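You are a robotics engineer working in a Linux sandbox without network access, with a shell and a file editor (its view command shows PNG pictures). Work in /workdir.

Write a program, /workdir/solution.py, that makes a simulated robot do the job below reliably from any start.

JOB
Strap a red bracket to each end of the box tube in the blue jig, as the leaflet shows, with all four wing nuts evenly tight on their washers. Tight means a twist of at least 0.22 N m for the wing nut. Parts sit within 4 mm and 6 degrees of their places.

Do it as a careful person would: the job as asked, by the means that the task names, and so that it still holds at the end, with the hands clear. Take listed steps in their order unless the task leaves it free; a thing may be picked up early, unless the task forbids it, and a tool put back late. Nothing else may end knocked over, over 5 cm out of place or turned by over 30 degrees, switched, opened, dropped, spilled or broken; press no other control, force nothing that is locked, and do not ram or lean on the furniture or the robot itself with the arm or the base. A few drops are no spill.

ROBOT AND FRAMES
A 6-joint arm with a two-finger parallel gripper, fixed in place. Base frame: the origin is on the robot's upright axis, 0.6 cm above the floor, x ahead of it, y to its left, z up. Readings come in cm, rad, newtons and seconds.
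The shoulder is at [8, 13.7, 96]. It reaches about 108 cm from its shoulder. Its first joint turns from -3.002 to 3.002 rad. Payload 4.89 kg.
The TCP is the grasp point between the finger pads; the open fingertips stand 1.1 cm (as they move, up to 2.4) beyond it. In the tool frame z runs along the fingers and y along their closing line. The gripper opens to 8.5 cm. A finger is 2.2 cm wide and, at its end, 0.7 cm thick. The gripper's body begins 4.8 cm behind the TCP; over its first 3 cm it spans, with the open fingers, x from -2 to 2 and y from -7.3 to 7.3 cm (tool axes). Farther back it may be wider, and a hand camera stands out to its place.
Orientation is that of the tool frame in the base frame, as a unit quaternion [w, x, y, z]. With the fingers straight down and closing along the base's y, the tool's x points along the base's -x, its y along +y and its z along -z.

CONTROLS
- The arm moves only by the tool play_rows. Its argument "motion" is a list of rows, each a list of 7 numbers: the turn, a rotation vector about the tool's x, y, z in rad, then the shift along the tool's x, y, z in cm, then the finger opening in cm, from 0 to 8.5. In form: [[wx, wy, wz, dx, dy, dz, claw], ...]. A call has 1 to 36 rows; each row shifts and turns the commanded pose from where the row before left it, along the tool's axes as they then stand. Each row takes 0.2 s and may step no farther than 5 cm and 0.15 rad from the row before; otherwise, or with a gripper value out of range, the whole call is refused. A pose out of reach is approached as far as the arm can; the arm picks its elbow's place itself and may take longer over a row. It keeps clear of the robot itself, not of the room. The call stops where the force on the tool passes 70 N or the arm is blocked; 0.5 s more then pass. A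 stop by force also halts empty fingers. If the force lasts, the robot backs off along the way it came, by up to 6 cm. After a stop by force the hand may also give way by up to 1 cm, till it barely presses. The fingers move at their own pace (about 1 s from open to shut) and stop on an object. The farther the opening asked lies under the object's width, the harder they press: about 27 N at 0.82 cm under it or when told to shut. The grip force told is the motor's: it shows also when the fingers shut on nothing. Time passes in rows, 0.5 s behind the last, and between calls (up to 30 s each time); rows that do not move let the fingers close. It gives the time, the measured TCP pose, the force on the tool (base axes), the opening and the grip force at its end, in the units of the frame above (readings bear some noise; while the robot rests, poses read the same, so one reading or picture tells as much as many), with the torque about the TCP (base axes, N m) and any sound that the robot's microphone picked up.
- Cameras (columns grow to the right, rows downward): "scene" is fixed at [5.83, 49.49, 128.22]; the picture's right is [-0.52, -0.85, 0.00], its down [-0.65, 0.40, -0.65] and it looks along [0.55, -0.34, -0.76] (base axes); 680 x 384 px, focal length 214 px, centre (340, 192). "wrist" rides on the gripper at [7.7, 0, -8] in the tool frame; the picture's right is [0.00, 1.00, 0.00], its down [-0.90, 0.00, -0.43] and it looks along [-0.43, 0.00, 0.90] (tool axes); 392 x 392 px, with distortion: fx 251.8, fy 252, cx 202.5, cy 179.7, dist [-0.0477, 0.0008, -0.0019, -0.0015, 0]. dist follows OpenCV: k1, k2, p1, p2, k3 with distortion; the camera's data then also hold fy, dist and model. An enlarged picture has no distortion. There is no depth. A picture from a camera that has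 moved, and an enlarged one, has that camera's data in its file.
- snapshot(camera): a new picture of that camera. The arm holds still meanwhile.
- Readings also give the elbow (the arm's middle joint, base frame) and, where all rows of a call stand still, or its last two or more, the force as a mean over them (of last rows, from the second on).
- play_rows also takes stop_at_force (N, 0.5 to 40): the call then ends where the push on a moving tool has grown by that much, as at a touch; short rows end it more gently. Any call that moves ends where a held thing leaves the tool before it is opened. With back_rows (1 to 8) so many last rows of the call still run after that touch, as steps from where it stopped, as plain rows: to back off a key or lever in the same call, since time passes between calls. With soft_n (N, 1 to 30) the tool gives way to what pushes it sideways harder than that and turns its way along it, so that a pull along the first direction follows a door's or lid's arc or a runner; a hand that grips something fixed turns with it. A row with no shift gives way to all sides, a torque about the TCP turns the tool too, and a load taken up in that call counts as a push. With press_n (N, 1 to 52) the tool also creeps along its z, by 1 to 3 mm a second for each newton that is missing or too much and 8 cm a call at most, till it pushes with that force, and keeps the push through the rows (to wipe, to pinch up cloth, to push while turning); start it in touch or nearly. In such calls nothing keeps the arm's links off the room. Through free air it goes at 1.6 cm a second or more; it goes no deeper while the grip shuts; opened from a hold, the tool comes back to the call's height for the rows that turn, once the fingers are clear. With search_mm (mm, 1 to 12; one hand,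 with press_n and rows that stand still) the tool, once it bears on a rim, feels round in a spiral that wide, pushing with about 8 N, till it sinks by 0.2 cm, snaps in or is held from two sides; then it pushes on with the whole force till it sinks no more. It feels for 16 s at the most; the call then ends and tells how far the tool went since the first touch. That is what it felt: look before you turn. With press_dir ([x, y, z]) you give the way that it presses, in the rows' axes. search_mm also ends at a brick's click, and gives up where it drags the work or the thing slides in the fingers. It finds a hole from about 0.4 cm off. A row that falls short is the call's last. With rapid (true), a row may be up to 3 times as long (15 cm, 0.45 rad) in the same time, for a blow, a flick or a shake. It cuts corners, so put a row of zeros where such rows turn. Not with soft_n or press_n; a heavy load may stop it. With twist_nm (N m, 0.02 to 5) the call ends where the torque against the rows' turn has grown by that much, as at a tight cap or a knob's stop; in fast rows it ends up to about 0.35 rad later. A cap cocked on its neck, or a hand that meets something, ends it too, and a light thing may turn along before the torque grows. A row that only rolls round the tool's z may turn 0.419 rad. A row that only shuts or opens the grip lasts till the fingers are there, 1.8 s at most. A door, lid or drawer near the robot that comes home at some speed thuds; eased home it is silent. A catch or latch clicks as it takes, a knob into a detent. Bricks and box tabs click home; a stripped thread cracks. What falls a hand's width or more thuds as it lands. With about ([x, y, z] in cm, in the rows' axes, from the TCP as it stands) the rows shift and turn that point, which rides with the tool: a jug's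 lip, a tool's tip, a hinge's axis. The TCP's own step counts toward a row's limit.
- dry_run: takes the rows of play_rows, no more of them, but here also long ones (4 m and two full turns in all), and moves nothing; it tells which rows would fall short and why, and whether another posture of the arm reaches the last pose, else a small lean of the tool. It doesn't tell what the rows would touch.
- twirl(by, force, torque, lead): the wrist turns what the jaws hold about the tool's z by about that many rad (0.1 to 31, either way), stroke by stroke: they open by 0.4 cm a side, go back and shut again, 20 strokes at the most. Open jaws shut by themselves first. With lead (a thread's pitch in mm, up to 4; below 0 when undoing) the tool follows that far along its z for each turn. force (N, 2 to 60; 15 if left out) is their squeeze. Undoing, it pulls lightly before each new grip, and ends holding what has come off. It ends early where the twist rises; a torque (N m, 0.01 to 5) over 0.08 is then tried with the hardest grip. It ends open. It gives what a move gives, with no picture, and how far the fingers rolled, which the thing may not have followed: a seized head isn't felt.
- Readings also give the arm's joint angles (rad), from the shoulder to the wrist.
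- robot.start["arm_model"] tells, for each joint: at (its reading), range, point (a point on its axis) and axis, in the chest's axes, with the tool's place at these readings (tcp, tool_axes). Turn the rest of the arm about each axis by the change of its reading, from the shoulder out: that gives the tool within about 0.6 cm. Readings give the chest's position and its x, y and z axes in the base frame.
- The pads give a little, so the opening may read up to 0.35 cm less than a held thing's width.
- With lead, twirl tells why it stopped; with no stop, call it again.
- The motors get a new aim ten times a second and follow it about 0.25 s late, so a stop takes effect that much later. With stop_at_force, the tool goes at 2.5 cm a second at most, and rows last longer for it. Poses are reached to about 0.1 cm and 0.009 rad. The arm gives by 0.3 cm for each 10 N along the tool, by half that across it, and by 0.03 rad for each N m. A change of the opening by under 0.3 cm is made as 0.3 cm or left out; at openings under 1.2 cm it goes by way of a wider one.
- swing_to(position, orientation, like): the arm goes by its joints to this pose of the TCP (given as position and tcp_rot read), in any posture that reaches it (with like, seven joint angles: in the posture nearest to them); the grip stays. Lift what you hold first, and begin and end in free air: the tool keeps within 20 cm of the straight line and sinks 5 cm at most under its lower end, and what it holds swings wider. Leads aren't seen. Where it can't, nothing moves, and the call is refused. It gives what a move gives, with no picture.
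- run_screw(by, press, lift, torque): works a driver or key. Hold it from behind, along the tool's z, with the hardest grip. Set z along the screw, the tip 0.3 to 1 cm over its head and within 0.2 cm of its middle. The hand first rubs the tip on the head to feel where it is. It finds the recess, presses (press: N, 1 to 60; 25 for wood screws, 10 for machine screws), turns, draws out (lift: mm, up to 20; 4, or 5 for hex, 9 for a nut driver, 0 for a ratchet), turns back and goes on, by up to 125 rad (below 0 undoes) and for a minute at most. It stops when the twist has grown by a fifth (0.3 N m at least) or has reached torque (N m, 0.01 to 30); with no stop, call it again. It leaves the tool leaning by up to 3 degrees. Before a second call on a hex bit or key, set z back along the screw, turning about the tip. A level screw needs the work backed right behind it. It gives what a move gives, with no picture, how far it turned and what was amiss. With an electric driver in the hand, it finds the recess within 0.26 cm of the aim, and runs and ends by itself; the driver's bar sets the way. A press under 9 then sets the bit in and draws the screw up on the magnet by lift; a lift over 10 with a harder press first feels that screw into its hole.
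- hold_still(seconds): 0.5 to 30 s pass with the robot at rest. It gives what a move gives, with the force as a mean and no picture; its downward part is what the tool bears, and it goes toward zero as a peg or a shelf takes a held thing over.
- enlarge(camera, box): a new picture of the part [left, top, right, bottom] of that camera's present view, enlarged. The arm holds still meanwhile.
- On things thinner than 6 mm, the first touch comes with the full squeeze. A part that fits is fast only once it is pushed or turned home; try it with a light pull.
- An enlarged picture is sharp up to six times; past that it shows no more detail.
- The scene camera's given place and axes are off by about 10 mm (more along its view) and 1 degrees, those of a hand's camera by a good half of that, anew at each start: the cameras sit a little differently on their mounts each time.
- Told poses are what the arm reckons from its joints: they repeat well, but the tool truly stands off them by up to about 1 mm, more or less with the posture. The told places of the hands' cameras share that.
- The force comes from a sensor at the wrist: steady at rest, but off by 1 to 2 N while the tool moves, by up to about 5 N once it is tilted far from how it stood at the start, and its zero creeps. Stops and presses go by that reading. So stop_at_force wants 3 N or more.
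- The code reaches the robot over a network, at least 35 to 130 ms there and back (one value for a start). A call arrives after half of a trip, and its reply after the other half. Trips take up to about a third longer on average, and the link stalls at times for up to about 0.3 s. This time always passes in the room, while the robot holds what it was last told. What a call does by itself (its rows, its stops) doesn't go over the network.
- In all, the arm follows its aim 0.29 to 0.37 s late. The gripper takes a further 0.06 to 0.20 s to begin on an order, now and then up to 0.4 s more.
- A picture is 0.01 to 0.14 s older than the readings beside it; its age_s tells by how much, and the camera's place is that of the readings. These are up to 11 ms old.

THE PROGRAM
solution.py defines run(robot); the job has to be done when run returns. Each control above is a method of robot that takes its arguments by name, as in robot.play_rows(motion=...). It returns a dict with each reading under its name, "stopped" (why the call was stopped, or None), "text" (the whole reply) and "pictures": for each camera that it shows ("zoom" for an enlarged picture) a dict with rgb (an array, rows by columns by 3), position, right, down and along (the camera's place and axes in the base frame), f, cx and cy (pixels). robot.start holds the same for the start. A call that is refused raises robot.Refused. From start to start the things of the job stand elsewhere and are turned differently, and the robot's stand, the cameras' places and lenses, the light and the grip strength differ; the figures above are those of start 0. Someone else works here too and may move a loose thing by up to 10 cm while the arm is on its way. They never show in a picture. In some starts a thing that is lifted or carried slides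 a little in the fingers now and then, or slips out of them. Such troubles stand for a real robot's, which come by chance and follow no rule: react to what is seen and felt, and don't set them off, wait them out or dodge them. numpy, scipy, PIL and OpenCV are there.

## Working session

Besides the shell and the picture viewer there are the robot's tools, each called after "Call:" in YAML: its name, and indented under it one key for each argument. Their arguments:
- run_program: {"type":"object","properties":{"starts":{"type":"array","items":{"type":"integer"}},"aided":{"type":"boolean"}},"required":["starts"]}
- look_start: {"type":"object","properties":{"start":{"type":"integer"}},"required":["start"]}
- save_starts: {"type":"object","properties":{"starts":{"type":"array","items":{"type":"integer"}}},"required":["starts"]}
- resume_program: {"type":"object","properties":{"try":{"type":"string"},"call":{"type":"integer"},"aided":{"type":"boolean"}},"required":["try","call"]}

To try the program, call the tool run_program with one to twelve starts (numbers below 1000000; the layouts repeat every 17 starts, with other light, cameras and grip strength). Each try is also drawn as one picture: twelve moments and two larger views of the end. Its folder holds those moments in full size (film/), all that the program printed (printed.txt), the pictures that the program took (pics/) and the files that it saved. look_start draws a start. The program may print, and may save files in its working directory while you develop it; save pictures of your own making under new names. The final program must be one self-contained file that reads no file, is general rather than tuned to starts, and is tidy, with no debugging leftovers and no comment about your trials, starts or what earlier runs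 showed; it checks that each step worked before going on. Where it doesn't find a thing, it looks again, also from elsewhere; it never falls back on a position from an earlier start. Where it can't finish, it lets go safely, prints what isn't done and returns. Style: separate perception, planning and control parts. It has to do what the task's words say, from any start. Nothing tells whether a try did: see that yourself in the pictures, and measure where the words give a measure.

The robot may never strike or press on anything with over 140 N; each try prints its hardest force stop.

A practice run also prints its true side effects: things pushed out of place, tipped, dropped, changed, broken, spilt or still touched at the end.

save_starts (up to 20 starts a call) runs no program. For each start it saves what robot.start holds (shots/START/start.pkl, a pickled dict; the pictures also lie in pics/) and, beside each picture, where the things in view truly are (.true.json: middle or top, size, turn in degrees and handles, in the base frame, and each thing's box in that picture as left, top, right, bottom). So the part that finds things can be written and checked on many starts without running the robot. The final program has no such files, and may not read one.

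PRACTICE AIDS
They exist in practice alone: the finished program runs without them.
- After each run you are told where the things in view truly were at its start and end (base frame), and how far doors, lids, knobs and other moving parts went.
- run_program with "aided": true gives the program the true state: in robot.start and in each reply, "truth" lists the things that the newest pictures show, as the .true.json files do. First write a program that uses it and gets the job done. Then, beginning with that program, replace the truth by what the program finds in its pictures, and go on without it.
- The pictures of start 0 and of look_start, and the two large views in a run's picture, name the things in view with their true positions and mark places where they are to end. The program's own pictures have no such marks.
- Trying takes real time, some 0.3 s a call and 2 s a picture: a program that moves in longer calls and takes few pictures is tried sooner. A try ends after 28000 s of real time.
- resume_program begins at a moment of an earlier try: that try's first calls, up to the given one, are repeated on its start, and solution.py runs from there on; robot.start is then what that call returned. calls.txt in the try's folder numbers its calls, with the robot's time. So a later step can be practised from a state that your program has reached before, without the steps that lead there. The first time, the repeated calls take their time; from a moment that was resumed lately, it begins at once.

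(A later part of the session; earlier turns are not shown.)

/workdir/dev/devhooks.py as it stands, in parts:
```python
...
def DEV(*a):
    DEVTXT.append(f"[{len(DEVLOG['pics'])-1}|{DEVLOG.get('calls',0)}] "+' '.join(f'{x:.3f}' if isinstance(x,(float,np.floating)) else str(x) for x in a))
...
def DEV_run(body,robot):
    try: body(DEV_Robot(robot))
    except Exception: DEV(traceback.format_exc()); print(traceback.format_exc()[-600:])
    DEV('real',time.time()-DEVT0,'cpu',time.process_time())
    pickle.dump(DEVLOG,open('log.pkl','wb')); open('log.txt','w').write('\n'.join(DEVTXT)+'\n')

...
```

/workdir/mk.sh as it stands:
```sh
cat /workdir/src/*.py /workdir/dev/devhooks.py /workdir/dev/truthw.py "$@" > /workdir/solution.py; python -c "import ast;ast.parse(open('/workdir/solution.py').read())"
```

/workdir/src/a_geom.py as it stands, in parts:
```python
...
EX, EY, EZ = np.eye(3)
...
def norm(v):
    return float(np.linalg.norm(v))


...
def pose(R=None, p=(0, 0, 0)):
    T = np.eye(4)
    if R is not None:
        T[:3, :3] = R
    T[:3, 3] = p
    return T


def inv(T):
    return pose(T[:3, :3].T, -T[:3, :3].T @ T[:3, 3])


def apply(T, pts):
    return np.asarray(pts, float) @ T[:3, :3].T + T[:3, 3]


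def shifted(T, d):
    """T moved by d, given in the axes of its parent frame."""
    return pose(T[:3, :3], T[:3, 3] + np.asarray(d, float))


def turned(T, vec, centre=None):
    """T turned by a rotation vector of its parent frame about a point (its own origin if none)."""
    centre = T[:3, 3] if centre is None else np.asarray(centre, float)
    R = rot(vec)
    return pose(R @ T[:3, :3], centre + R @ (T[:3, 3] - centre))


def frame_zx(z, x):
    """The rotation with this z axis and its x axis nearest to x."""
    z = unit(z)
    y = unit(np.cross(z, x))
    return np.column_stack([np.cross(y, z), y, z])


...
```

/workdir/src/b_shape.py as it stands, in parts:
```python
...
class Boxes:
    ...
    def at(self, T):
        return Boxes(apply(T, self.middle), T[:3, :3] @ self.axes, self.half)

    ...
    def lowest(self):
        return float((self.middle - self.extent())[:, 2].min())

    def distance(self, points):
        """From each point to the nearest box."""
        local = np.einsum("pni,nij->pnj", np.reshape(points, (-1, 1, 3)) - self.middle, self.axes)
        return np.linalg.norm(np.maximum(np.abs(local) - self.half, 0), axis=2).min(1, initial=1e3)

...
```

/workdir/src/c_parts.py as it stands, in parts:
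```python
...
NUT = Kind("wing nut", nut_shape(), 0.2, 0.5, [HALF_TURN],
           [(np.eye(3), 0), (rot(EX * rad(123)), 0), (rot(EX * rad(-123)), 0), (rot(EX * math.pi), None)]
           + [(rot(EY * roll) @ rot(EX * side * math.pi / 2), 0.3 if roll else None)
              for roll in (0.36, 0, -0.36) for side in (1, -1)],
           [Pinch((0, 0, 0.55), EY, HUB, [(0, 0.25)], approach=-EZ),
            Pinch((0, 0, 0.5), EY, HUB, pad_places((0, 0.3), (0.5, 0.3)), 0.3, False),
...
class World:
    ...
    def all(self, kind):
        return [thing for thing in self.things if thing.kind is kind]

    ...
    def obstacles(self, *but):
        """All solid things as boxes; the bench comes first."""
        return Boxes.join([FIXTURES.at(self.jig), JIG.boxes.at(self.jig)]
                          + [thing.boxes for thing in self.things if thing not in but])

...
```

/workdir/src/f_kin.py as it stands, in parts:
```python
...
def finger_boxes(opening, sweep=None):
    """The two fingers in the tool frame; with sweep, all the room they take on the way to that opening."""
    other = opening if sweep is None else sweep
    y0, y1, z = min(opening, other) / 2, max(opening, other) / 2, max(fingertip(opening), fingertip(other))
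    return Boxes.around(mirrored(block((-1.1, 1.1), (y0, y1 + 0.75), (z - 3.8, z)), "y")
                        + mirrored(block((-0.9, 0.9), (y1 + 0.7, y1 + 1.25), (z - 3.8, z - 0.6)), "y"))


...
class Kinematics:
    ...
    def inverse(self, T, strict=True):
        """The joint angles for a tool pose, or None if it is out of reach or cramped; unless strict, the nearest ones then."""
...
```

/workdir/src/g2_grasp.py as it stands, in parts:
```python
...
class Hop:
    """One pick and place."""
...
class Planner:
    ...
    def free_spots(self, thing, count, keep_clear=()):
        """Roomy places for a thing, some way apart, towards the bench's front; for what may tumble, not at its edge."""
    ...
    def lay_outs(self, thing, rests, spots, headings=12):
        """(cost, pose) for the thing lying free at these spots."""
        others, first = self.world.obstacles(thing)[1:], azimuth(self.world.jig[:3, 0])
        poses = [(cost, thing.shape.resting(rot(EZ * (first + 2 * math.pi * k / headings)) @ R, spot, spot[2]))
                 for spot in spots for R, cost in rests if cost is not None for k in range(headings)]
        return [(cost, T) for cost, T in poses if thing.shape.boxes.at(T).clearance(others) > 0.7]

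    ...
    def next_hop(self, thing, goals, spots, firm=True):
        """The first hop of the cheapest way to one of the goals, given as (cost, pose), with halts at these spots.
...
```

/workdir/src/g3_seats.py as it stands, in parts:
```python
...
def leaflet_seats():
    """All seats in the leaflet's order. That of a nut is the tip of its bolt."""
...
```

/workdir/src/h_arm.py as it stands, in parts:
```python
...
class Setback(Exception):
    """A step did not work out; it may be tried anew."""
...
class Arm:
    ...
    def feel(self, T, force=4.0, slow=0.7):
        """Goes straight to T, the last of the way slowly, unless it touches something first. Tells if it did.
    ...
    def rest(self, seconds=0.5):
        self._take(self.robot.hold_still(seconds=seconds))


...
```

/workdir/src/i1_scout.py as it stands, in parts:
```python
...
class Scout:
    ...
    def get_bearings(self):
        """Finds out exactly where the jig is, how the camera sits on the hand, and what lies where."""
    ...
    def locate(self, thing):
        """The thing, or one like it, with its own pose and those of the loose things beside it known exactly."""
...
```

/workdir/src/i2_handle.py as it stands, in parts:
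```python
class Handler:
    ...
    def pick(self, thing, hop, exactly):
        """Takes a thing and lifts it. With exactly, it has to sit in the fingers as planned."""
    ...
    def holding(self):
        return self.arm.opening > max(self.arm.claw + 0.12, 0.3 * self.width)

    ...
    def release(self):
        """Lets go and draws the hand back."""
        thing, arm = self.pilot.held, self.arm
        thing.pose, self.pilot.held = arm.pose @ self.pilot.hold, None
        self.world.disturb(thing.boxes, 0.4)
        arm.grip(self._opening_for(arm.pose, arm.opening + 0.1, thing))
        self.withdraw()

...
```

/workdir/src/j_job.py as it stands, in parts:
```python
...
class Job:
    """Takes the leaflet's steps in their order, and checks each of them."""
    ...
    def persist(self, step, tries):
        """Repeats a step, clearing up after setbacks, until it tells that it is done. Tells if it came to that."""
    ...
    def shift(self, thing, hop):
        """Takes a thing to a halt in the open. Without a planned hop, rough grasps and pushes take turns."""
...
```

```bash
cd /workdir && cat dev/x11.py; cat dev/truthw.py; for s in 102 106 116; do python dev/brief.py 044_start$s | grep -n -A1 SETBACK | cut -c1-330; echo; done
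```

```text
def body(robot):
    job=Job(robot,leaflet_seats()); arm,W,H,P=job.arm,job.world,job.handler,job.planner
    job.scout.get_bearings()
    rng=np.random.default_rng(1)
    V=[(0,1.1,1),(0.07,0.45,1),(0.14,0.3,1),(0.14,0.2,0),(0.35,0.2,0),(0.55,0.1,0),(0.07,0.3,0)]
    def yaw(w):
        c=[t for t in DEVLOG['truth'][max(DEVLOG['truth'])] if t['name']=='large washer']
        return min(c,key=lambda t:norm(t['centre']-w.middle)) if c else None
    n=0; used=[]
    while n<98 and len(used)<4:
        w=min([t for t in W.all(WASHER) if t not in used],key=lambda t:norm(t.middle-W.jig[:3,3])); used.append(w)
        spot=P.free_spots(Thing(STRAP,w.pose),1)[0]; DEV('spot',apply(inv(W.jig),spot))
        job.shift(w,P.next_hop(w,P.lay_outs(w,WASHER.rests,[spot]),[],False))
        job.scout.examine(w)
        while n<98:
            lean,off,wig=V[n%7]; hard=(n//7)%2; roll=rng.uniform(-.4,.4)
            def T():
                R=W.jig[:3,:3]@rot(EZ*(roll+math.pi/2))@frame_zx(-EZ,EY)@rot(EY*lean)
                if R[2,0]<0: R=R@rot(EY*-2*lean)
                return pose(R,w.middle-.1*EZ-off*unit(R[:,0]*(1,1,0))-R@(-1.1,0,fingertip(3.0)))
            if gap(arm.pose,T())[0]<8 and gap(arm.pose,T())[1]<1.2: arm.line(shifted(T(),3*EZ))
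            elif not job.pilot.travel(shifted(T(),3*EZ)): DEV('no way'); break
            if arm.claw!=3.0: arm.grip(3.0)
            pic=job.scout.eye.frame(apply(w.pose,w.shape.corners),1.5)
            Tw,sc=fit(w.shape,w.pose,[pic],(0.8,0.5,*NEAR),FLAT)
            if sc<0.55:
                robot.snapshot(camera='scene'); t=yaw(w); DEV('lost',sc,apply(inv(W.jig),t['centre']))
                w.pose=w.shape.resting(np.eye(3),np.array(t['centre']),W.bench)
                if not job.scout.examine(w) or W.obstacles(w)[1:].distance(w.middle)[0]<3: break
                continue
            w.pose=Tw; tool=T(); t=yaw(w); d=(t['yaw']-math.degrees(azimuth(tool[:3,1])))%45 if t else -1
            arm.line(shifted(tool,0.4*EZ)); arm.feel(shifted(tool,-0.4*EZ),3.0,1.0); z=arm.pose[2,3]
            tool=shifted(tool,EZ*(z-tool[2,3])); n+=1
            if wig:
                up=shifted(tool,0.04*EZ)
                arm.play([up]+[up@pose(None,(0,y,0)) for y in (.4,.8,.8,.4,0,-.4,-.8,-.8,-.4,0)*3])
            arm.line(tool); o=[f'z {arm.pose[2,3]-z:.2f}']
            for ask in (2.62,2.3,1.98,1.66)[:3+hard]:
                arm.grip(ask); o.append(f'| {arm.opening} {arm.squeeze} dz {arm.pose[2,3]-z:.2f}')
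                if ask<2 and arm.squeeze<6: break
            res='miss'
            if arm.squeeze>6:
                hold=inv(arm.pose)@w.pose
                up=shifted(arm.aim,0.5*EZ); st=arm.line(up,0.3)
                up=shifted(up,(spot-w.middle)*(1,1,0)); st=st or arm.line(up)
                k=0
                while not st and k<2:
                    st=arm.play([shifted(up,W.jig[:3,0]*x) for x in (1,3,3,1,-1,-3,-3,-1)*4+(0,)]); k+=1
                res='HELD' if not st and arm.squeeze>6 else f'LOST{k}'
                o.append(f'-> {arm.opening} {arm.squeeze}')
                if res=='HELD': arm.line(shifted(up,-0.42*EZ),0.3)
                w.pose=w.shape.resting(np.eye(3),(arm.pose@hold)[:3,3],W.bench)
            DEV('TRIAL',lean,off,wig,hard,res,f'd {d:.0f}',*o[:1],*o[2:])
            if res.startswith('LOST'): arm.line(shifted(arm.aim,2*EZ))
            arm.grip(3.0); arm.line(shifted(arm.aim,2*EZ))
def run(robot): DEV_run(body,robot)
def truth_world(things,J):
    """world from truth; nuts get only a rough place"""
    W=World(J); z=W.bench
    for t in things:
        c=np.array(t['centre']); R=rot(EZ*rad(t['yaw'])); n=t['name']
        if n=='box tube': W.things.append(Thing(TUBE,pose(R,[*c[:2],z+3])))
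        if n=='peg board': W.things.append(Thing(PEG_BOARD,pose(R,[*c[:2],z])))
        if n=='batten board': W.things.append(Thing(BATTEN_BOARD,pose(R,[*c[:2],z])))
        if n=='leaflet': W.things.append(Thing(LEAFLET,pose(R,[*c[:2],z])@pose(None,(0,-6.05,0))))
        if n=='large washer': W.things.append(Thing(WASHER,pose(J[:3,:3],[*c[:2],z+2.3])))
        if n=='red angle bracket': W.things.append(Thing(BRACKET,BRACKET.shape.resting(rot(HALF_TURN)@R,c,z+1.9)))
        if n=='black bolt strap': W.things.append(Thing(STRAP,STRAP.shape.resting(R@rot(EX*rad(-92)),c,z)))
    for t in things:
        c=np.array(t['centre'])
        if t['name']=='wing nut': W.things.append(Thing(NUT,NUT.shape.resting(rot(EZ*rad(t['yaw']))@rot(EX*rad(t['tilt'])),c,W.floor(c+.2*EZ))))
    return W
def uniq(things):
    out=[]
    for t in things:
        if not any(u['name']==t['name'] and norm(np.subtract(u['centre'],t['centre']))<1 for u in out): out.append(t)
    return out
4:2@65 256s: [(6,65,3.76,3.5)] l.71 g3.73 stopped in row 11: the held thing left the tool; the commanded pose is now th SETBACK a move was cut short (stopped in row 11: the held thing left t nut.06/84 nut.65/90 peg board.87
5:3@78 355s: strap.55/92 rough hop wing nut 2.988 [ 0.  0. -1.] l.71 stopped in row 2: the held thing left the tool; the commanded pose is now the g0.00 SETBACK the fingers did not get the wing nut
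6-4@82 392s: nut.65/90 strap.54/92 rough hop wing nut 3.157 [ 0.206  0.137 -0.969] l.65 stopped in row 2: the held thing left the tool; the commanded pose is now the g1.65 nut.63/90
--
8:6@96 498s: nut.70/90 strap.51/92 rough hop wing nut 2.015 [ 0.  0. -1.] l.77 stopped in row 2: the held thing left the tool; the commanded pose is now the g1.07 stopped in row 10: the held thing left the tool; the commanded pose is now th SETBACK a move was cut short (stopped in row 10: the held thing left t nut.20/115 nut.67/
9-7@115 620s: [(10,10,3.76,1.1)] l.74 g3.73 nut.65/0
--
14:12@137 808s: Rstrap strap.39/95 [(5,2,0.25,0.4),(72,20,0.78,2.5)] l.22 SETBACK the strap has been moved
15-13@141 826s: Rstrap strap.47/92 [(2,2,0.25,0.4),(72,20,0.78,2.5)] g0.25
16:14@144 867s: Rstrap strap.42/93 [(73,20,0.78,2.7)] l.02 SETBACK the strap has been moved
17-15@148 883s: Rstrap strap.41/92 [(72,20,0.78,4.0)] g0.75 h.64 h.66 H0.01 strap.63/0

6:4@66 321s: Lstrap strap.55/92 [(42,50,0.78,1.8)] l.56 g0.75 h.70 stopped in row 14: the held thing left the tool; the commanded pose is now th SETBACK a move was cut short (stopped in row 14: the held thing left t strap.29/77 strap.58/101 batten board.79
7-5@80 416s: Lstrap [(6,8,0.78,1.1),(42,50,0.78,1.8)] l.61 g0.75
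8:6@81 450s: Lstrap strap.56/92 [(42,50,0.78,1.8)] l.52 g0.75 h.68 stopped in row 10: the held thing left the tool; the commanded pose is now th SETBACK a move was cut short (stopped in row 10: the held thing left t strap.18/93 strap.52/81
9-7@95 558s: Lstrap [(32,50,0.78,2.1)] l.47 g0.75 h.46 h.51 H0.03 strap.66/0
--
15:13@149 900s: LRwasher strap.64/0 [(10,10,2.4,1.1)] l.09 SETBACK the washer has been moved
16-14@153 917s: LRwasher washer.85 peg board.86 [(10,10,2.4,0.9)] l.84 g2.41 h.78 h.92 H-0.06 h.95 washer.86
17:15@166 974s: LFwasher strap.56/0 [(0,0,2.4,0.6)] l.10 SETBACK the washer has been moved
18-16@170 988s: LFwasher washer.86 washer.86 peg board.89 [(0,0,2.4,0.7)] l.90 g2.32 h.92 h.90 h.90 H0.01 h.94 washer.87
19:17@187 1056s: RRwasher strap.65/0 [(0,0,2.4,0.8)] l.06 SETBACK the washer has been moved
20-18@191 1072s: RRwasher washer.87 washer.87 peg board.84 [(0,0,2.4,0.9)] l.90 g2.35 h.92 h.91 H-0.03 h.93 washer.88
21:19@207 1136s: RFwasher strap.61/0 [(20,20,2.4,1.3)] l.11 SETBACK the washer has been moved
22-20@211 1150s: RFwasher washer.84 peg board.85 [(20,20,2.4,1.3)] l.81 g2.29 h.80 h.90 H0.05 h.94 washer.88
--
29:27@272 1710s: washer.89 RFnut rough hop wing nut 1.907 [ 0.37  -0.123 -0.921] l.30 SETBACK the wing nut has been moved
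30-28@276 1726s: washer.87 RFnut nut.65/123 peg board.84 rough hop wing nut 1.883 [ 0.369 -0.125 -0.921] l.71 g1.88

7:5@98 566s: Lstrap strap.51/92 [(42,50,0.78,1.8)] l.51 g0.77 stopped in row 9: the held thing left the tool; the commanded pose is now the SETBACK the strap is caught on something strap.51/92 strap.52/92 batten board.73
8-6@111 630s: Lstrap [(42,50,0.78,1.8)] l.51 g0.77 h.63 h.59 H0.08 strap.60/0
--
21:19@228 1476s: washer.85 RRnut strap.56/0 [(6,65,3.76,3.3)] l.62 g3.72 stopped in row 23: the held thing left the tool; the commanded pose is now th SETBACK a move was cut short (stopped in row 23: the held thing left t nut.03/117 nut.65/90
22:20@244 1572s: washer.84 RRnut peg board.86 [(20,56,3.8,1.5)] l.02 SETBACK the wing nut has been moved
23-21@251 1596s: washer.86 RRnut nut.06/46 nut.61/123 rough hop wing nut 2.958 [ 0.  0. -1.] l.74 stopped in row 2: the held thing left the tool; the commanded pose is now the stopped in row 2: the held thing left the tool; the commanded pose is now the stopped in row 2: the held thing left the tool; the commanded pose is now th
```

```bash
cd /workdir && cat > dev/x13.py <<'E'
def body(robot):
    job=Job(robot,leaflet_seats()); arm,W,H,P=job.arm,job.world,job.handler,job.planner
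    job.scout.get_bearings()
    V=[(0.26,0.0),(0.20,0.0),(0.15,0.0),(0.10,0.0),(0.15,-0.06),(0.10,-0.06),(0.15,0.06)]
    n=[0]; cur=[None]
    def rolled(w): return abs(w.pose[2,2])<0.03 and 0.3<abs(w.pose[2,0])<0.4
    def step():
        if n[0]>=28: return True
        if cur[0] not in W.things: cur[0]=min(W.all(NUT),key=lambda t:norm(t.middle-apply(W.jig,(5,-12,0))))
        w=cur[0]=job.scout.locate(cur[0])
        loc=apply(inv(W.jig),w.middle)
        if not rolled(w) or W.obstacles(w)[1:].distance(w.middle)[0]<3.9 or not -14.5<loc[1]<-8:
            spots=P.free_spots(w,1)
            job.shift(w,P.next_hop(w,P.lay_outs(w,[r for r in NUT.rests if r[1]==0.3],spots),spots,False)); return False
        skew,c=V[n[0]%7]; T=w.pose
        s=np.sign(T[2,0]); x=s*T[:3,0]; up=T[:3,1]*np.sign(T[2,1])
        line=x*math.cos(skew)-up*math.sin(skew); z=-(up*math.cos(skew)+x*math.sin(skew))
        width=3.76*math.cos(skew)+0.32*math.sin(skew)+0.04
        opts=[]
        for sg in (1,-1):
            tool=pose(frame_zx(z,np.cross(sg*line,z)),apply(T,(0,0,1.35)))
            tool=shifted(tool,z*(finger_boxes(width).at(tool).lowest()-W.bench-c)/-z[2])
            q=arm.kin.inverse(tool)
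            if q is not None: opts.append((abs(q[5]),tool))
        tool=min(opts,key=lambda o:o[0])[1]; n[0]+=1
        w.misses=[tool]
        try: H.pick(w,Hop(inv(T)@tool,width,T,0.0),False)
        except Setback as e:
            DEV('TRIAL',skew,c,'miss',e); raise
        o=[arm.opening,arm.squeeze]; A=arm.aim
        B=turned(A,W.jig[:3,0]*0.5); st=None
        for k in range(2):
            st=st or arm.line(B) or arm.line(A)
        arm.rest(6)
        ok=H.holding() and not st
        DEV('TRIAL',skew,c,'HELD' if ok else 'LOST',H.width,*o,'->',arm.opening,arm.squeeze)
        if not ok: raise Setback('lost')
        home=(apply(W.jig,(loc[0],-11.6,0))-w.middle)*(1,1,0)
        arm.line(shifted(A,home)); arm.feel(shifted(tool,home+0.08*EZ),4.0,0.5); w.misses=[]; H.release()
        return False
    job.persist(step,70)
def run(robot): DEV_run(body,robot)
DEV_LIMIT=2400
E
sh mk.sh dev/x13.py
```

```text
(no output)
```

Call:
run_program:
  starts: [110,63,67,89]
  aided: true

```text
start 110: the program ran to its end; ended at 3447 s after 1777 calls; force stops 0; side effects: rail nut2 is still touched; picture: runs/045_start110/film.png
truly, at the start (base frame, cm): box tube middle [30.5, 84.6, 76.1], turned 68.0 degrees; black bolt strap middle [65.2, 68.3, 73.6], turned -54.0 degrees; red angle bracket middle [49.0, 79.0, 76.9], turned -130.0 degrees; large washer middle [72.9, 36.1, 75.4], turned -142.0 degrees; large washer middle [76.6, 31.4, 75.4], turned -142.0 degrees; black bolt strap middle [74.4, 59.9, 73.6], turned -59.0 degrees; red angle bracket middle [54.8, 74.2, 76.9], turned -130.0 degrees; large washer middle [76.9, 39.2, 75.4], turned -142.0 degrees; large washer middle [80.6, 34.5, 75.4], turned -142.0 degrees; wing nut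 middle [58.5, 40.1, 74.0], turned -86.0 degrees; wing nut middle [79.5, 57.1, 73.9], turned -109.0 degrees; wing nut middle [65.4, 42.3, 74.6], turned -75.0 degrees; wing nut middle [85.0, 46.8, 74.0], turned -83.0 degrees
truly, at the end (base frame, cm): box tube middle [30.5, 84.6, 76.1], turned 68.0 degrees; black bolt strap middle [65.2, 68.3, 73.6], turned -54.0 degrees; red angle bracket middle [49.0, 79.0, 76.9], turned -130.0 degrees; black bolt strap middle [74.4, 59.9, 73.6], turned -59.0 degrees; red angle bracket middle [54.8, 74.2, 76.9], turned -130.0 degrees; wing nut middle [38.0, 59.4, 73.8], turned -64.0 degrees; wing nut middle [79.5, 57.1, 73.9], turned -109.0 degrees; wing nut middle [51.1, 46.3, 74.1], turned -111.0 degrees; wing nut middle [85.0, 46.8, 74.0], turned -83.0 degrees; peg board middle [72.8, 32.2, 74.4], turned -52.0 degrees; batten board middle [51.4, 77.0, 75.8], turned -40.0 degrees; square picket middle [76.3, 17.8, 83.8], turned -51.0 degrees; square picket middle [79.8, 20.7, 83.8], turned -51.0 degrees; leaflet middle [77.3, 76.4, 87.8], turned -50.0 degrees; square picket middle [83.3, 23.5, 83.8], turned -51.0 degrees; bar stand middle [86.2, 25.9, 75.4], turned -51.0 degrees
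Setback: a move was cut short (stopped in row 11: the held thing left the tool; the commanded pose is now the measured one).
Setback: a move was cut short (stopped in row 29: the held thing left the tool; the commanded pose is now the measured one).
Setback: a move was cut short (stopped in row 23: the held thing left the tool; the commanded pose is now the measured one).
Setback: lost.
Setback: the wing nut slipped out of the fingers.
Setback: a move was cut short (stopped in row 23: the held thing left the tool; the commanded pose is now the measured one).
Setback: a move was cut short (stopped in row 5: the held thing left the tool; the commanded pose is now the measured one).
Setback: the wing nut is caught on something.
tart, T, m / length) for m in marks[1:]], stop_at_force=force):
                             ~~~~~~~~~^^^^^^^^^^^^^^^^^^^^^^^^^^^^^^^^^^^^^^^^^^^^^^^^^^^^^^^^^^^^^^^^^^^^^^^
  File "solution.py", line 1684, in play
    self._take(self.robot.play_rows(motion=rows.round(6).tolist(), **({"rapid": True} if rapid else options)))
               ~~~~~~~~~~~~~~~~~~~~^^^^^^^^^^^^^^^^^^^^^^^^^^^^^^^^^^^^^^^^^^^^^^^^^^^^^^^^^^^^^^^^^^^^^^^^^^
  File "solution.py", line 2582, in f
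    assert time.time()-DEVT0<DEV_LIMIT,'dev time limit'
           ^^^^^^^^^^^^^^^^^^^^^^^^^^^
AssertionError: dev time limit

start 63: the program ran to its end; ended at 1897 s after 981 calls; force stops 0; side effects: none; picture: runs/045_start63/film.png
truly, at the start (base frame, cm): box tube middle [24.4, 78.7, 76.5], turned 111.0 degrees; black bolt strap middle [57.0, 68.5, 74.0], turned -62.0 degrees; red angle bracket middle [33.2, 63.4, 77.3], turned -133.0 degrees; large washer middle [72.7, 41.3, 75.8], turned -135.0 degrees; large washer middle [76.9, 37.0, 75.8], turned -135.0 degrees; black bolt strap middle [70.7, 55.7, 74.0], turned -48.0 degrees; red angle bracket middle [38.6, 58.3, 77.3], turned -133.0 degrees; large washer middle [76.2, 44.8, 75.8], turned -135.0 degrees; large washer middle [80.5, 40.5, 75.8], turned -135.0 degrees; wing nut middle [56.3, 50.9, 75.0], turned -122.0 degrees; wing nut middle [62.3, 37.9, 74.3], turned 108.0 degrees; wing nut middle [71.3, 33.8, 75.6], turned 101.0 degrees; wing nut middle [67.5, 42.8, 74.3], turned -54.0 degrees; batten board middle [35.5, 61.3, 76.2], turned -43.0 degrees
truly, at the end (base frame, cm): box tube middle [24.4, 78.7, 76.5], turned 111.0 degrees; black bolt strap middle [57.0, 68.5, 74.0], turned -62.0 degrees; red angle bracket middle [33.2, 63.4, 77.3], turned -133.0 degrees; large washer middle [72.7, 41.3, 75.8], turned -135.0 degrees; black bolt strap middle [70.7, 55.7, 74.0], turned -48.0 degrees; red angle bracket middle [38.6, 58.3, 77.3], turned -133.0 degrees; wing nut middle [56.3, 50.9, 75.0], turned -122.0 degrees; wing nut middle [47.1, 42.9, 74.3], turned 143.0 degrees; wing nut middle [71.3, 33.8, 75.6], turned 101.0 degrees; wing nut middle [67.5,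 42.8, 74.3], turned -54.0 degrees; batten board middle [35.5, 61.3, 76.2], turned -43.0 degrees; peg board middle [73.0, 37.4, 74.8], turned -45.0 degrees; leaflet middle [69.2, 75.7, 88.2], turned -48.0 degrees; square picket middle [74.6, 17.0, 84.2], turned -46.0 degrees; square picket middle [77.8, 20.1, 84.2], turned -46.0 degrees; square picket middle [81.0, 23.3, 84.2], turned -46.0 degrees
Setback: lost.
Setback: lost.

start 67: the program ran to its end; ended at 1845 s after 952 calls; force stops 0; side effects: none; picture: runs/045_start67/film.png
truly, at the start (base frame, cm): box tube middle [12.8, 93.1, 77.2], turned 69.0 degrees; black bolt strap middle [48.0, 75.0, 74.7], turned -47.0 degrees; red angle bracket middle [25.0, 80.7, 78.0], turned -100.0 degrees; large washer middle [61.8, 46.7, 76.5], turned -117.0 degrees; large washer middle [67.2, 44.0, 76.5], turned -117.0 degrees; black bolt strap middle [57.9, 65.6, 74.7], turned -41.0 degrees; red angle bracket middle [32.4, 79.4, 78.0], turned -100.0 degrees; large washer middle [64.1, 51.2, 76.5], turned -117.0 degrees; large washer middle [69.5, 48.4, 76.5], turned -117.0 degrees; wing nut middle [67.2, 60.1, 75.0], turned 145.0 degrees; wing nut middle [48.4, 46.3, 75.0], turned 76.0 degrees; wing nut middle [43.9, 42.1, 75.0], turned 117.0 degrees; wing nut middle [71.6, 43.4, 75.0], turned 48.0 degrees; batten board middle [28.1, 80.2, 76.9], turned -10.0 degrees
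truly, at the end (base frame, cm): box tube middle [12.8, 93.1, 77.2], turned 69.0 degrees; black bolt strap middle [48.0, 75.0, 74.7], turned -47.0 degrees; red angle bracket middle [25.0, 80.7, 78.0], turned -100.0 degrees; black bolt strap middle [57.9, 65.6, 74.7], turned -41.0 degrees; red angle bracket middle [32.4, 79.4, 78.0], turned -100.0 degrees; wing nut middle [48.4, 46.3, 75.0], turned 76.0 degrees; wing nut middle [42.2, 46.3, 75.0], turned 94.0 degrees; peg board middle [63.4, 43.1, 75.5], turned -27.0 degrees; square picket middle [70.6, 27.9, 84.9], turned -38.0 degrees; square picket middle [73.4, 31.5, 84.9], turned -38.0 degrees; square picket middle [76.1, 35.0, 84.9], turned -38.0 degrees; leaflet middle [61.4, 80.5, 88.9], turned -38.0 degrees; square picket middle [78.8, 38.6, 84.9], turned -38.0 degrees; batten board middle [28.1, 80.2, 76.9], turned -10.0 degrees; bar stand middle [78.4, 38.0, 76.4], turned -38.0 degrees; railing post middle [82.0, 42.7, 83.9], turned -38.0 degrees
Setback: lost.
Setback: lost.

start 89: the program ran to its end; ended at 1821 s after 991 calls; force stops 0; side effects: none; picture: runs/045_start89/film.png
truly, at the start (base frame, cm): box tube middle [30.5, 78.9, 77.6], turned -126.0 degrees; black bolt strap middle [67.4, 68.6, 75.2], turned -21.0 degrees; red angle bracket middle [45.0, 77.6, 78.4], turned -143.0 degrees; large washer middle [79.9, 45.9, 76.9], turned -124.0 degrees; large washer middle [84.9, 42.6, 76.9], turned -124.0 degrees; black bolt strap middle [76.6, 60.5, 75.2], turned -42.0 degrees; red angle bracket middle [49.5, 71.7, 78.4], turned -143.0 degrees; large washer middle [82.7, 50.1, 76.9], turned -124.0 degrees; large washer middle [87.7, 46.8, 76.9], turned -124.0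 degrees; wing nut middle [60.1, 36.7, 75.5], turned 83.0 degrees; wing nut middle [76.0, 43.0, 76.7], turned -50.0 degrees; wing nut middle [92.5, 44.6, 75.3], turned 98.0 degrees; wing nut middle [92.7, 52.7, 75.5], turned 77.0 degrees; batten board middle [46.9, 75.1, 77.3], turned -53.0 degrees
truly, at the end (base frame, cm): box tube middle [30.5, 78.9, 77.6], turned -126.0 degrees; black bolt strap middle [67.4, 68.6, 75.2], turned -21.0 degrees; red angle bracket middle [45.0, 77.6, 78.4], turned -143.0 degrees; large washer middle [79.9, 45.9, 76.9], turned -124.0 degrees; large washer middle [84.9, 42.6, 76.9], turned -124.0 degrees; black bolt strap middle [76.6, 60.5, 75.2], turned -42.0 degrees; red angle bracket middle [49.5, 71.7, 78.4], turned -143.0 degrees; large washer middle [82.7, 50.1, 76.9], turned -124.0 degrees; large washer middle [87.7, 46.8, 76.9], turned -124.0 degrees; wing nut middle [51.3, 50.1, 75.5], turned 148.0 degrees; wing nut middle [76.0, 43.0, 76.7], turned -50.0 degrees; wing nut middle [92.5, 44.6, 75.3], turned 98.0 degrees; wing nut middle [92.7, 52.7, 75.5], turned 77.0 degrees; batten board middle [46.9, 75.1, 77.3], turned -53.0 degrees; peg board middle [81.1, 42.2, 75.9], turned -34.0 degrees; leaflet middle [77.2, 78.9, 89.4], turned -42.0 degrees
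Setback: the wing nut slipped out of the fingers.
Setback: the wing nut is caught on something.
Setback: lost.
Setback: lost.
Setback: the wing nut slipped out of the fingers.
```

```bash
cd /workdir; for s in 110 63 67 89; do echo "== $s"; grep TRIAL runs/045_start$s/log.txt | sed 's/^[^ ]* TRIAL //' | sort -k1,2 | awk '{k=$1" "$2; if(k!=p){printf "\n%s: ",k; p=k}; if($3=="miss") printf "[miss %s %s %s] ",$7,$8,$9; else printf "[%s %.2f %.0fN %.2f] ",$3,$4,$6,$8}'; echo; done; python dev/brief.py 045_start110 | cut -c1-200 | head -50
```

```text
== 110

0.100 -0.060: [HELD 3.76 22N 3.76] [HELD 3.80 22N 3.76] 
0.100 0.000: [HELD 3.76 21N 3.76] [HELD 3.76 22N 3.76] [HELD 3.76 22N 3.76] 
0.150 -0.060: [HELD 3.76 21N 3.76] [HELD 3.76 21N 3.76] [miss slipped out of] 
0.150 0.000: [HELD 3.76 21N 3.76] [HELD 3.76 22N 3.76] [HELD 3.76 22N 3.76] 
0.150 0.060: [HELD 3.76 20N 3.76] [HELD 3.76 22N 3.76] 
0.200 0.000: [HELD 3.76 21N 3.76] [HELD 3.76 22N 3.76] [HELD 3.76 22N 3.76] 
0.260 0.000: [HELD 1.56 28N 1.56] [HELD 3.72 24N 3.72] [LOST 3.72 23N 3.28] 
== 63

0.100 -0.060: [HELD 3.76 31N 3.76] [HELD 3.76 32N 3.76] [HELD 3.76 32N 3.76] [HELD 3.80 31N 3.80] 
0.100 0.000: [HELD 3.76 31N 3.76] [HELD 3.76 32N 3.76] [HELD 3.76 32N 3.76] [HELD 3.76 32N 3.76] 
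0.150 -0.060: [HELD 3.76 30N 3.76] [HELD 3.76 31N 3.76] [HELD 3.76 31N 3.76] [HELD 3.76 32N 3.76] 
0.150 0.000: [HELD 3.76 30N 3.76] [HELD 3.76 31N 3.76] [HELD 3.76 31N 3.76] [HELD 3.76 32N 3.76] 
0.150 0.060: [HELD 3.76 30N 3.76] [HELD 3.76 31N 3.76] [LOST 3.72 28N 3.24] [LOST 3.72 28N 3.24] 
0.200 0.000: [HELD 3.76 32N 3.76] [HELD 3.76 32N 3.76] [HELD 3.76 32N 3.76] [HELD 3.76 32N 3.76] 
0.260 0.000: [HELD 3.72 31N 3.72] [HELD 3.72 33N 3.72] [HELD 3.72 33N 3.72] [HELD 3.72 34N 3.72] 
== 67

0.100 -0.060: [HELD 3.74 17N 3.74] [HELD 3.74 18N 3.74] [HELD 3.74 18N 3.74] [HELD 3.78 17N 3.78] 
0.100 0.000: [HELD 3.74 17N 3.74] [HELD 3.74 17N 3.74] [HELD 3.74 18N 3.74] [HELD 3.74 18N 3.74] 
0.150 -0.060: [HELD 3.74 17N 3.74] [HELD 3.74 18N 3.74] [HELD 3.74 18N 3.74] [HELD 3.74 18N 3.74] 
0.150 0.000: [HELD 3.74 16N 3.74] [HELD 3.74 17N 3.74] [HELD 3.74 18N 3.74] [HELD 3.74 18N 3.74] 
0.150 0.060: [HELD 3.74 16N 3.74] [HELD 3.74 17N 3.74] [LOST 3.71 16N 3.43] [LOST 3.74 16N 3.43] 
0.200 0.000: [HELD 3.74 17N 3.74] [HELD 3.74 17N 3.74] [HELD 3.74 18N 3.74] [HELD 3.74 18N 3.74] 
0.260 0.000: [HELD 3.71 17N 3.71] [HELD 3.71 17N 3.71] [HELD 3.71 18N 3.71] [HELD 3.71 18N 3.71] 
== 89

0.100 -0.060: [HELD 3.77 23N 3.77] [HELD 3.77 23N 3.77] [HELD 3.77 24N 3.77] [HELD 3.79 22N 3.79] 
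0.100 0.000: [HELD 3.77 19N 3.77] [HELD 3.77 22N 3.77] [HELD 3.77 23N 3.77] [miss slipped out of] 
0.150 -0.060: [HELD 3.77 21N 3.77] [HELD 3.77 22N 3.77] [HELD 3.77 22N 3.77] [HELD 3.77 22N 3.77] 
0.150 0.000: [HELD 3.77 22N 3.77] [HELD 3.77 22N 3.77] [HELD 3.77 22N 3.77] [LOST 3.77 22N 3.36] 
0.150 0.060: [HELD 2.64 13N 2.59] [HELD 3.77 22N 3.77] [HELD 3.77 24N 3.77] [LOST 3.77 21N 3.36] 
0.200 0.000: [HELD 3.77 21N 3.77] [HELD 3.77 22N 3.77] [HELD 3.77 22N 3.77] [HELD 3.77 22N 3.77] 
0.260 0.000: [HELD 3.72 23N 3.72] [HELD 3.72 24N 3.72] [HELD 3.72 24N 3.72] [miss is caught on] 
 bracket.77 bracket.77 tube.76 peg board.93!0.70 batten board.86!2.10 strap.54/92 strap.58/92 washer.83 washer.84 washer.82 washer.85 nut.63/90 nut.67/90 nut.69/123 nut.69/90
0@62 216s: [(10,11,2.0,1.8)] l.67 g1.92
1@63 247s: nut.67/90 g3.72
2@66 297s: nut.67/90 g3.76
3@69 348s: nut.67/90 g3.76
4@72 400s: nut.66/90 g3.76
5@75 450s: nut.65/90 g3.76
6@78 502s: nut.66/90 g3.76
7@81 553s: nut.66/90 g3.76
8@84 604s: nut.65/90 stopped in row 2: the held thing left the tool; the commanded pose is now the stopped in row 2: the held thing left the tool; the commanded pose is now the g1.56
9@87 664s: nut.16!1.59/148 nut.67/0 rough hop wing nut 3.803 [ 0.  0. -1.] l.68 g3.76
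10@97 740s: nut.71/0 rough hop wing nut 1.690 [ 0.  0. -1.] l.62 g0.33
11@101 795s: nut.69/0 rough hop wing nut 1.689 [ 0.  0. -1.] l.72 stopped in row 2: the held thing left the tool; the commanded pose is now the g0.33
12@105 848s: nut.65/0 rough hop wing nut 1.689 [ 0.  0. -1.] l.70 g1.56
13@109 889s: nut.69/0 rough hop wing nut 3.803 [ 0.  0. -1.] l.66 g3.76
14@113 929s: nut.70/0 rough hop wing nut 3.803 [ 0.  0. -1.] l.75 g3.76
15@117 968s: nut.68/0 rough hop wing nut 3.803 [ 0.  0. -1.] l.74 g3.76
16@121 1014s: nut.69/0 rough hop wing nut 3.803 [ 0.  0. -1.] l.67 g3.76
17@125 1054s: nut.69/0 rough hop wing nut 1.690 [ 0.  0. -1.] l.69 g0.33
18@129 1104s: nut.67/0 rough hop wing nut 1.690 [ 0.  0. -1.] l.69 g0.33
19@133 1153s: nut.67/0 rough hop wing nut 1.690 [ 0.  0. -1.] l.67 g0.33
20@137 1198s: nut.65/0 rough hop wing nut 1.690 [ 0.  0. -1.] l.71 g0.33
21@141 1245s: nut.68/0 rough hop wing nut 1.689 [ 0.  0. -1.] l.70 g0.33 stopped in row 11: the held thing left the tool; the commanded pose is now th SETBACK a move was cut short (stopped in row 11: 
22@151 1305s: rough hop wing nut 3.798 [ 0.  0. -1.] l.69 g3.76 stopped in row 29: the held thing left the tool; the commanded pose is now th SETBACK a move was cut short (stopped in row 29: the held 
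23@158 1353s: rough hop wing nut 1.690 [ 0.  0. -1.] rough shove wing nut 0.415 [-3.633 -1.674  0.   ] [-0.  0. -1.] 0.450
24@158 1372s: nut.69/0 rough hop wing nut 3.803 [ 0.  0. -1.] l.76 g3.76 stopped in row 23: the held thing left the tool; the commanded pose is now th SETBACK a move was cut short (stopped in row 23: 
25@171 1460s: rough hop wing nut 2.924 [ 0.  0. -1.] l.72 g1.85
26@172 1494s: nut.65/90 g3.76
27@175 1548s: nut.67/90 g3.76
28@178 1600s: nut.67/90 g3.76
29@181 1651s: nut.67/90 g3.76
30@184 1702s: nut.67/90 g3.80
31@187 1753s: nut.66/90 g3.76
32@190 1804s: nut.67/90 g3.72 stopped in row 5: the held thing left the tool; the commanded pose is now the SETBACK lost nut.05!5.50/118 nut.70/90
33@202 1889s: [(6,6,3.76,1.5)] l.67 stopped in row 1: the held thing left the tool; the commanded pose is now the g1.92
34@203 1930s: nut.67/90 g3.76
35@206 1982s: nut.68/90 g3.76
36@209 2033s: nut.68/90 g3.76
37@212 2085s: nut.68/90 g3.76 stopped in row 5: the held thing left the tool; the commanded pose is now the SETBACK the wing nut slipped out of the fingers nut.64/123
38@218 2128s: rough hop wing nut 3.799 [ 0.  0. -1.] l.72 g3.76
39@219 2163s: nut.64/123 rough hop wing nut 3.801 [ 0.  0. -1.] l.70 g3.76 stopped in row 23: the held thing left the tool; the commanded pose is now th SETBACK a move was cut short (stopped in row 23
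40@226 2213s: [(6,6,3.76,1.5)] l.66 stopped in row 2: the held thing left the tool; the commanded pose is now the g1.56
41@227 2253s: nut.68/0 nut.69/0 rough hop wing nut 1.649 [ 0.  0. -1.] l.71 g1.60 stopped in row 6: the held thing left the tool; the commanded pose is now the
42@234 2301s: nut.68/0 rough hop wing nut 3.803 [ 0.  0. -1.] l.75 g3.76
43@238 2342s: nut.67/0 rough hop wing nut 1.690 [ 0.  0. -1.] l.72 g0.33 stopped in row 5: the held thing left the tool; the commanded pose is now the SETBACK a move was cut short (stopped in row 5: t
44@245 2395s: rough hop wing nut 3.801 [ 0.  0. -1.] g3.76
45@245 2434s: nut.67/0 rough hop wing nut 1.690 [ 0.  0. -1.] l.69 stopped in row 2: the held thing left the tool; the commanded pose is now the g0.33
46@249 2488s: nut.69/0 rough hop wing nut 1.689 [ 0.  0. -1.] l.65 g0.33
47@253 2540s: nut.67/0 rough hop wing nut 1.690 [ 0.  0. -1.] l.70 g0.33
48@257 2589s: nut.68/0 rough hop wing nut 1.689 [ 0.  0. -1.] l.67 g0.33
```

```bash
cd /workdir; grep -E "examine (washer|peg)|last look washer|=====" runs/044_start106/log.txt | cut -c1-170 | head -36; for s in 102 103 107 109 111 116; do echo == $s; grep -B1 -A6 "has been moved" runs/044_start$s/log.txt | grep -E "last look|examine" | cut -c1-150; done
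```

```text
[29|67] examine peg board 0.86 at [22.84  1.88 -0.2 ] tilt 0.0 moved [-0.01  0.01 -0.  ] [-0. -0.  0.] 
[41|91] examine washer 0.86 at [25.49  4.77  1.5 ] tilt 0.0 moved [ 0.01  0.07 -0.09] [-3.1 -0.9  2.7] 
[44|97] examine washer 0.85 at [19.54  4.    1.5 ] tilt 0.0 moved [-0.    0.08 -0.07] [-1.6 -0.1 -1.3] 
[47|103] examine washer 0.84 at [24.85  9.74  1.5 ] tilt 0.0 moved [ 0.02  0.09 -0.07] [-2.3 -0.4 -1.3] 
[50|109] examine washer 0.84 at [18.9   8.96  1.5 ] tilt 0.0 moved [ 0.    0.04 -0.05] [-0.5 -1.2  6.1] 
[65|162] ===== left strap 284.400
[66|177] ===== left strap 320.900
[80|220] ===== left strap 416.400
[81|232] ===== left strap 450.100
[95|273] ===== left strap 558.000
[101|298] ===== right strap 609.000
[104|304] examine peg board 0.90 at [24.38  2.24 -0.2 ] tilt 0.0 moved [1.54 0.36 0.  ] [0. 0. 3.] 
[107|310] examine peg board 0.88 at [24.38  2.22 -0.2 ] tilt 0.0 moved [ 0.   -0.01  0.  ] [-0. -0.  0.] 
[108|325] ===== right strap 665.100
[120|366] ===== tube 744.100
[126|391] ===== left bracket 792.500
[139|425] ===== right bracket 847.400
[149|454] ===== left rear washer 900.500
[153|462] last look washer 0.09 at [18.97  9.21  1.5 ] tilt 0.0 moved [0.07 0.25 0.  ] [-0.  -0.  -1.7] 
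[153|463] ===== left rear washer 916.600
[156|469] examine washer 0.85 at [20.03  9.09  1.5 ] tilt 0.0 moved [ 1.12  0.13 -0.  ] [ 0.  -0.  32.7] 
[159|475] examine peg board 0.86 at [24.38  2.23 -0.2 ] tilt 0.0 moved [-0.    0.01  0.  ] [-0.  0. -0.] 
[160|477] last look washer 0.84 at [20.04  9.1   1.5 ] tilt 0.0 moved [0.01 0.01 0.  ] [ 0.   0.  -0.3] 
[166|500] examine washer 0.86 at [-9.33  4.05  6.71] tilt 0.0 moved [ 0.02 -0.03 -0.25] [ 0.2 -0.2 -5.9] 
[166|500] ===== left front washer 974.200
[170|508] last look washer 0.10 at [19.81  4.25  1.5 ] tilt 0.0 moved [0.26 0.25 0.  ] [-0.  -0.  -0.6] 
[170|509] ===== left front washer 988.200
[173|515] examine washer 0.86 at [20.93  4.18  1.5 ] tilt 0.0 moved [ 1.38  0.18 -0.  ] [ 0.   0.  40.6] 
[176|521] examine washer 0.86 at [20.94  4.18  1.5 ] tilt 0.0 moved [ 0.01 -0.    0.  ] [-0.   0.   7.6] 
[179|527] examine peg board 0.89 at [24.39  2.23 -0.2 ] tilt 0.0 moved [ 0.01  0.01 -0.  ] [ 0. -0.  0.] 
[180|529] last look washer 0.90 at [20.93  4.17  1.5 ] tilt 0.0 moved [-0.01 -0.01  0.  ] [-0.  -0.  -1.4] 
[187|554] examine washer 0.87 at [-9.34 -4.13  6.71] tilt 0.0 moved [-0.01  0.01 -0.32] [-0.  -0.2 -0.9] 
[187|554] ===== right rear washer 1056.100
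[191|562] last look washer 0.06 at [25.35  4.7   1.5 ] tilt 0.0 moved [-0.13 -0.07  0.  ] [ 0.  -0.   0.3] 
[191|563] ===== right rear washer 1071.700
[194|569] examine washer 0.87 at [26.83  5.26  1.5 ] tilt 0.0 moved [1.35 0.49 0.  ] [ 0.   0.  26.4] 
== 102
[141|444] last look strap 0.22 at [-34.21 -12.47  -0.5 ] tilt 94.6 moved [-0.05  0.    0.  ] [-0.   0.   0.2] 
[144|451] examine strap 0.47 at [-33.92 -12.57  -0.29] tilt 92.0 moved [ 0.24 -0.1   0.21] [ 2.3 -1.3  0.1] 
[148|474] last look strap 0.02 at [-33.85 -13.33  -0.43] tilt 93.0 moved [ 0.14 -0.96 -0.  ] [-0.  -0.  -0.2] 
[151|481] examine strap 0.41 at [-34.01 -12.39  -0.29] tilt 92.0 moved [-0.01 -0.02  0.14] [-1.   1.2  0.3] 
== 103
[85|233] last look strap 0.02 at [ 7.91 13.88 -0.29] tilt 92.0 moved [ 0.13 -0.17  0.  ] [-0.  -0.   1.2] 
[88|240] examine strap 0.18 at [ 6.41 12.6   3.86] tilt 86.3 moved [-1.37 -1.45  4.15] [ 18.5 -90.2  -2.5] 
== 107
[102|318] last look tube 0.27 at [-44.03   7.93   2.2 ] tilt 0.0 moved [ 0.03 -0.38 -0.  ] [-0.  -0.  -0.1] 
[105|325] examine tube 0.91 at [-44.09   8.3    2.2 ] tilt 0.0 moved [-0.03 -0.01  0.  ] [ 0.  -0.   0.1] 
== 109
[201|662] last look wing nut 0.31 at [26.93  0.08  1.25] tilt 90.0 moved [-0.21 -0.19 -0.  ] [ 0.  -0.   9.8] 
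[204|670] examine washer 0.88 at [9.4  4.16 6.7 ] tilt 0.0 moved [ 0. -0.  0.] [-0.  -0.  -8.9] 
[207|676] examine wing nut 0.69 at [26.93  0.07  1.24] tilt 90.0 moved [-0.21 -0.2  -0.  ] [ 14.9 -14.3   0.1] 
== 111
[190|637] last look wing nut 0.47 at [23.22 -1.18  1.25] tilt 90.0 moved [-0.25  0.15 -0.  ] [ 0.  -0.   1.3] 
[193|644] examine washer 0.85 at [9.31 4.12 6.7 ] tilt 0.0 moved [-0.01  0.01 -0.  ] [-0.   0.  -1.3] 
[196|650] examine wing nut 0.67 at [23.17 -1.22  1.24] tilt 90.0 moved [-0.29  0.1  -0.  ] [ -7.5 -19.2   0. ] 
== 116
[251|785] last look wing nut 0.02 at [28.9  -5.98  1.25] tilt 90.0 moved [-0.15 -0.05 -0.  ] [ 0.   0.  -6.2] 
[254|792] examine washer 0.86 at [9.36 4.13 6.7 ] tilt 0.0 moved [ 0.    0.01 -0.  ] [-0.  -0.  -4.3] 
```

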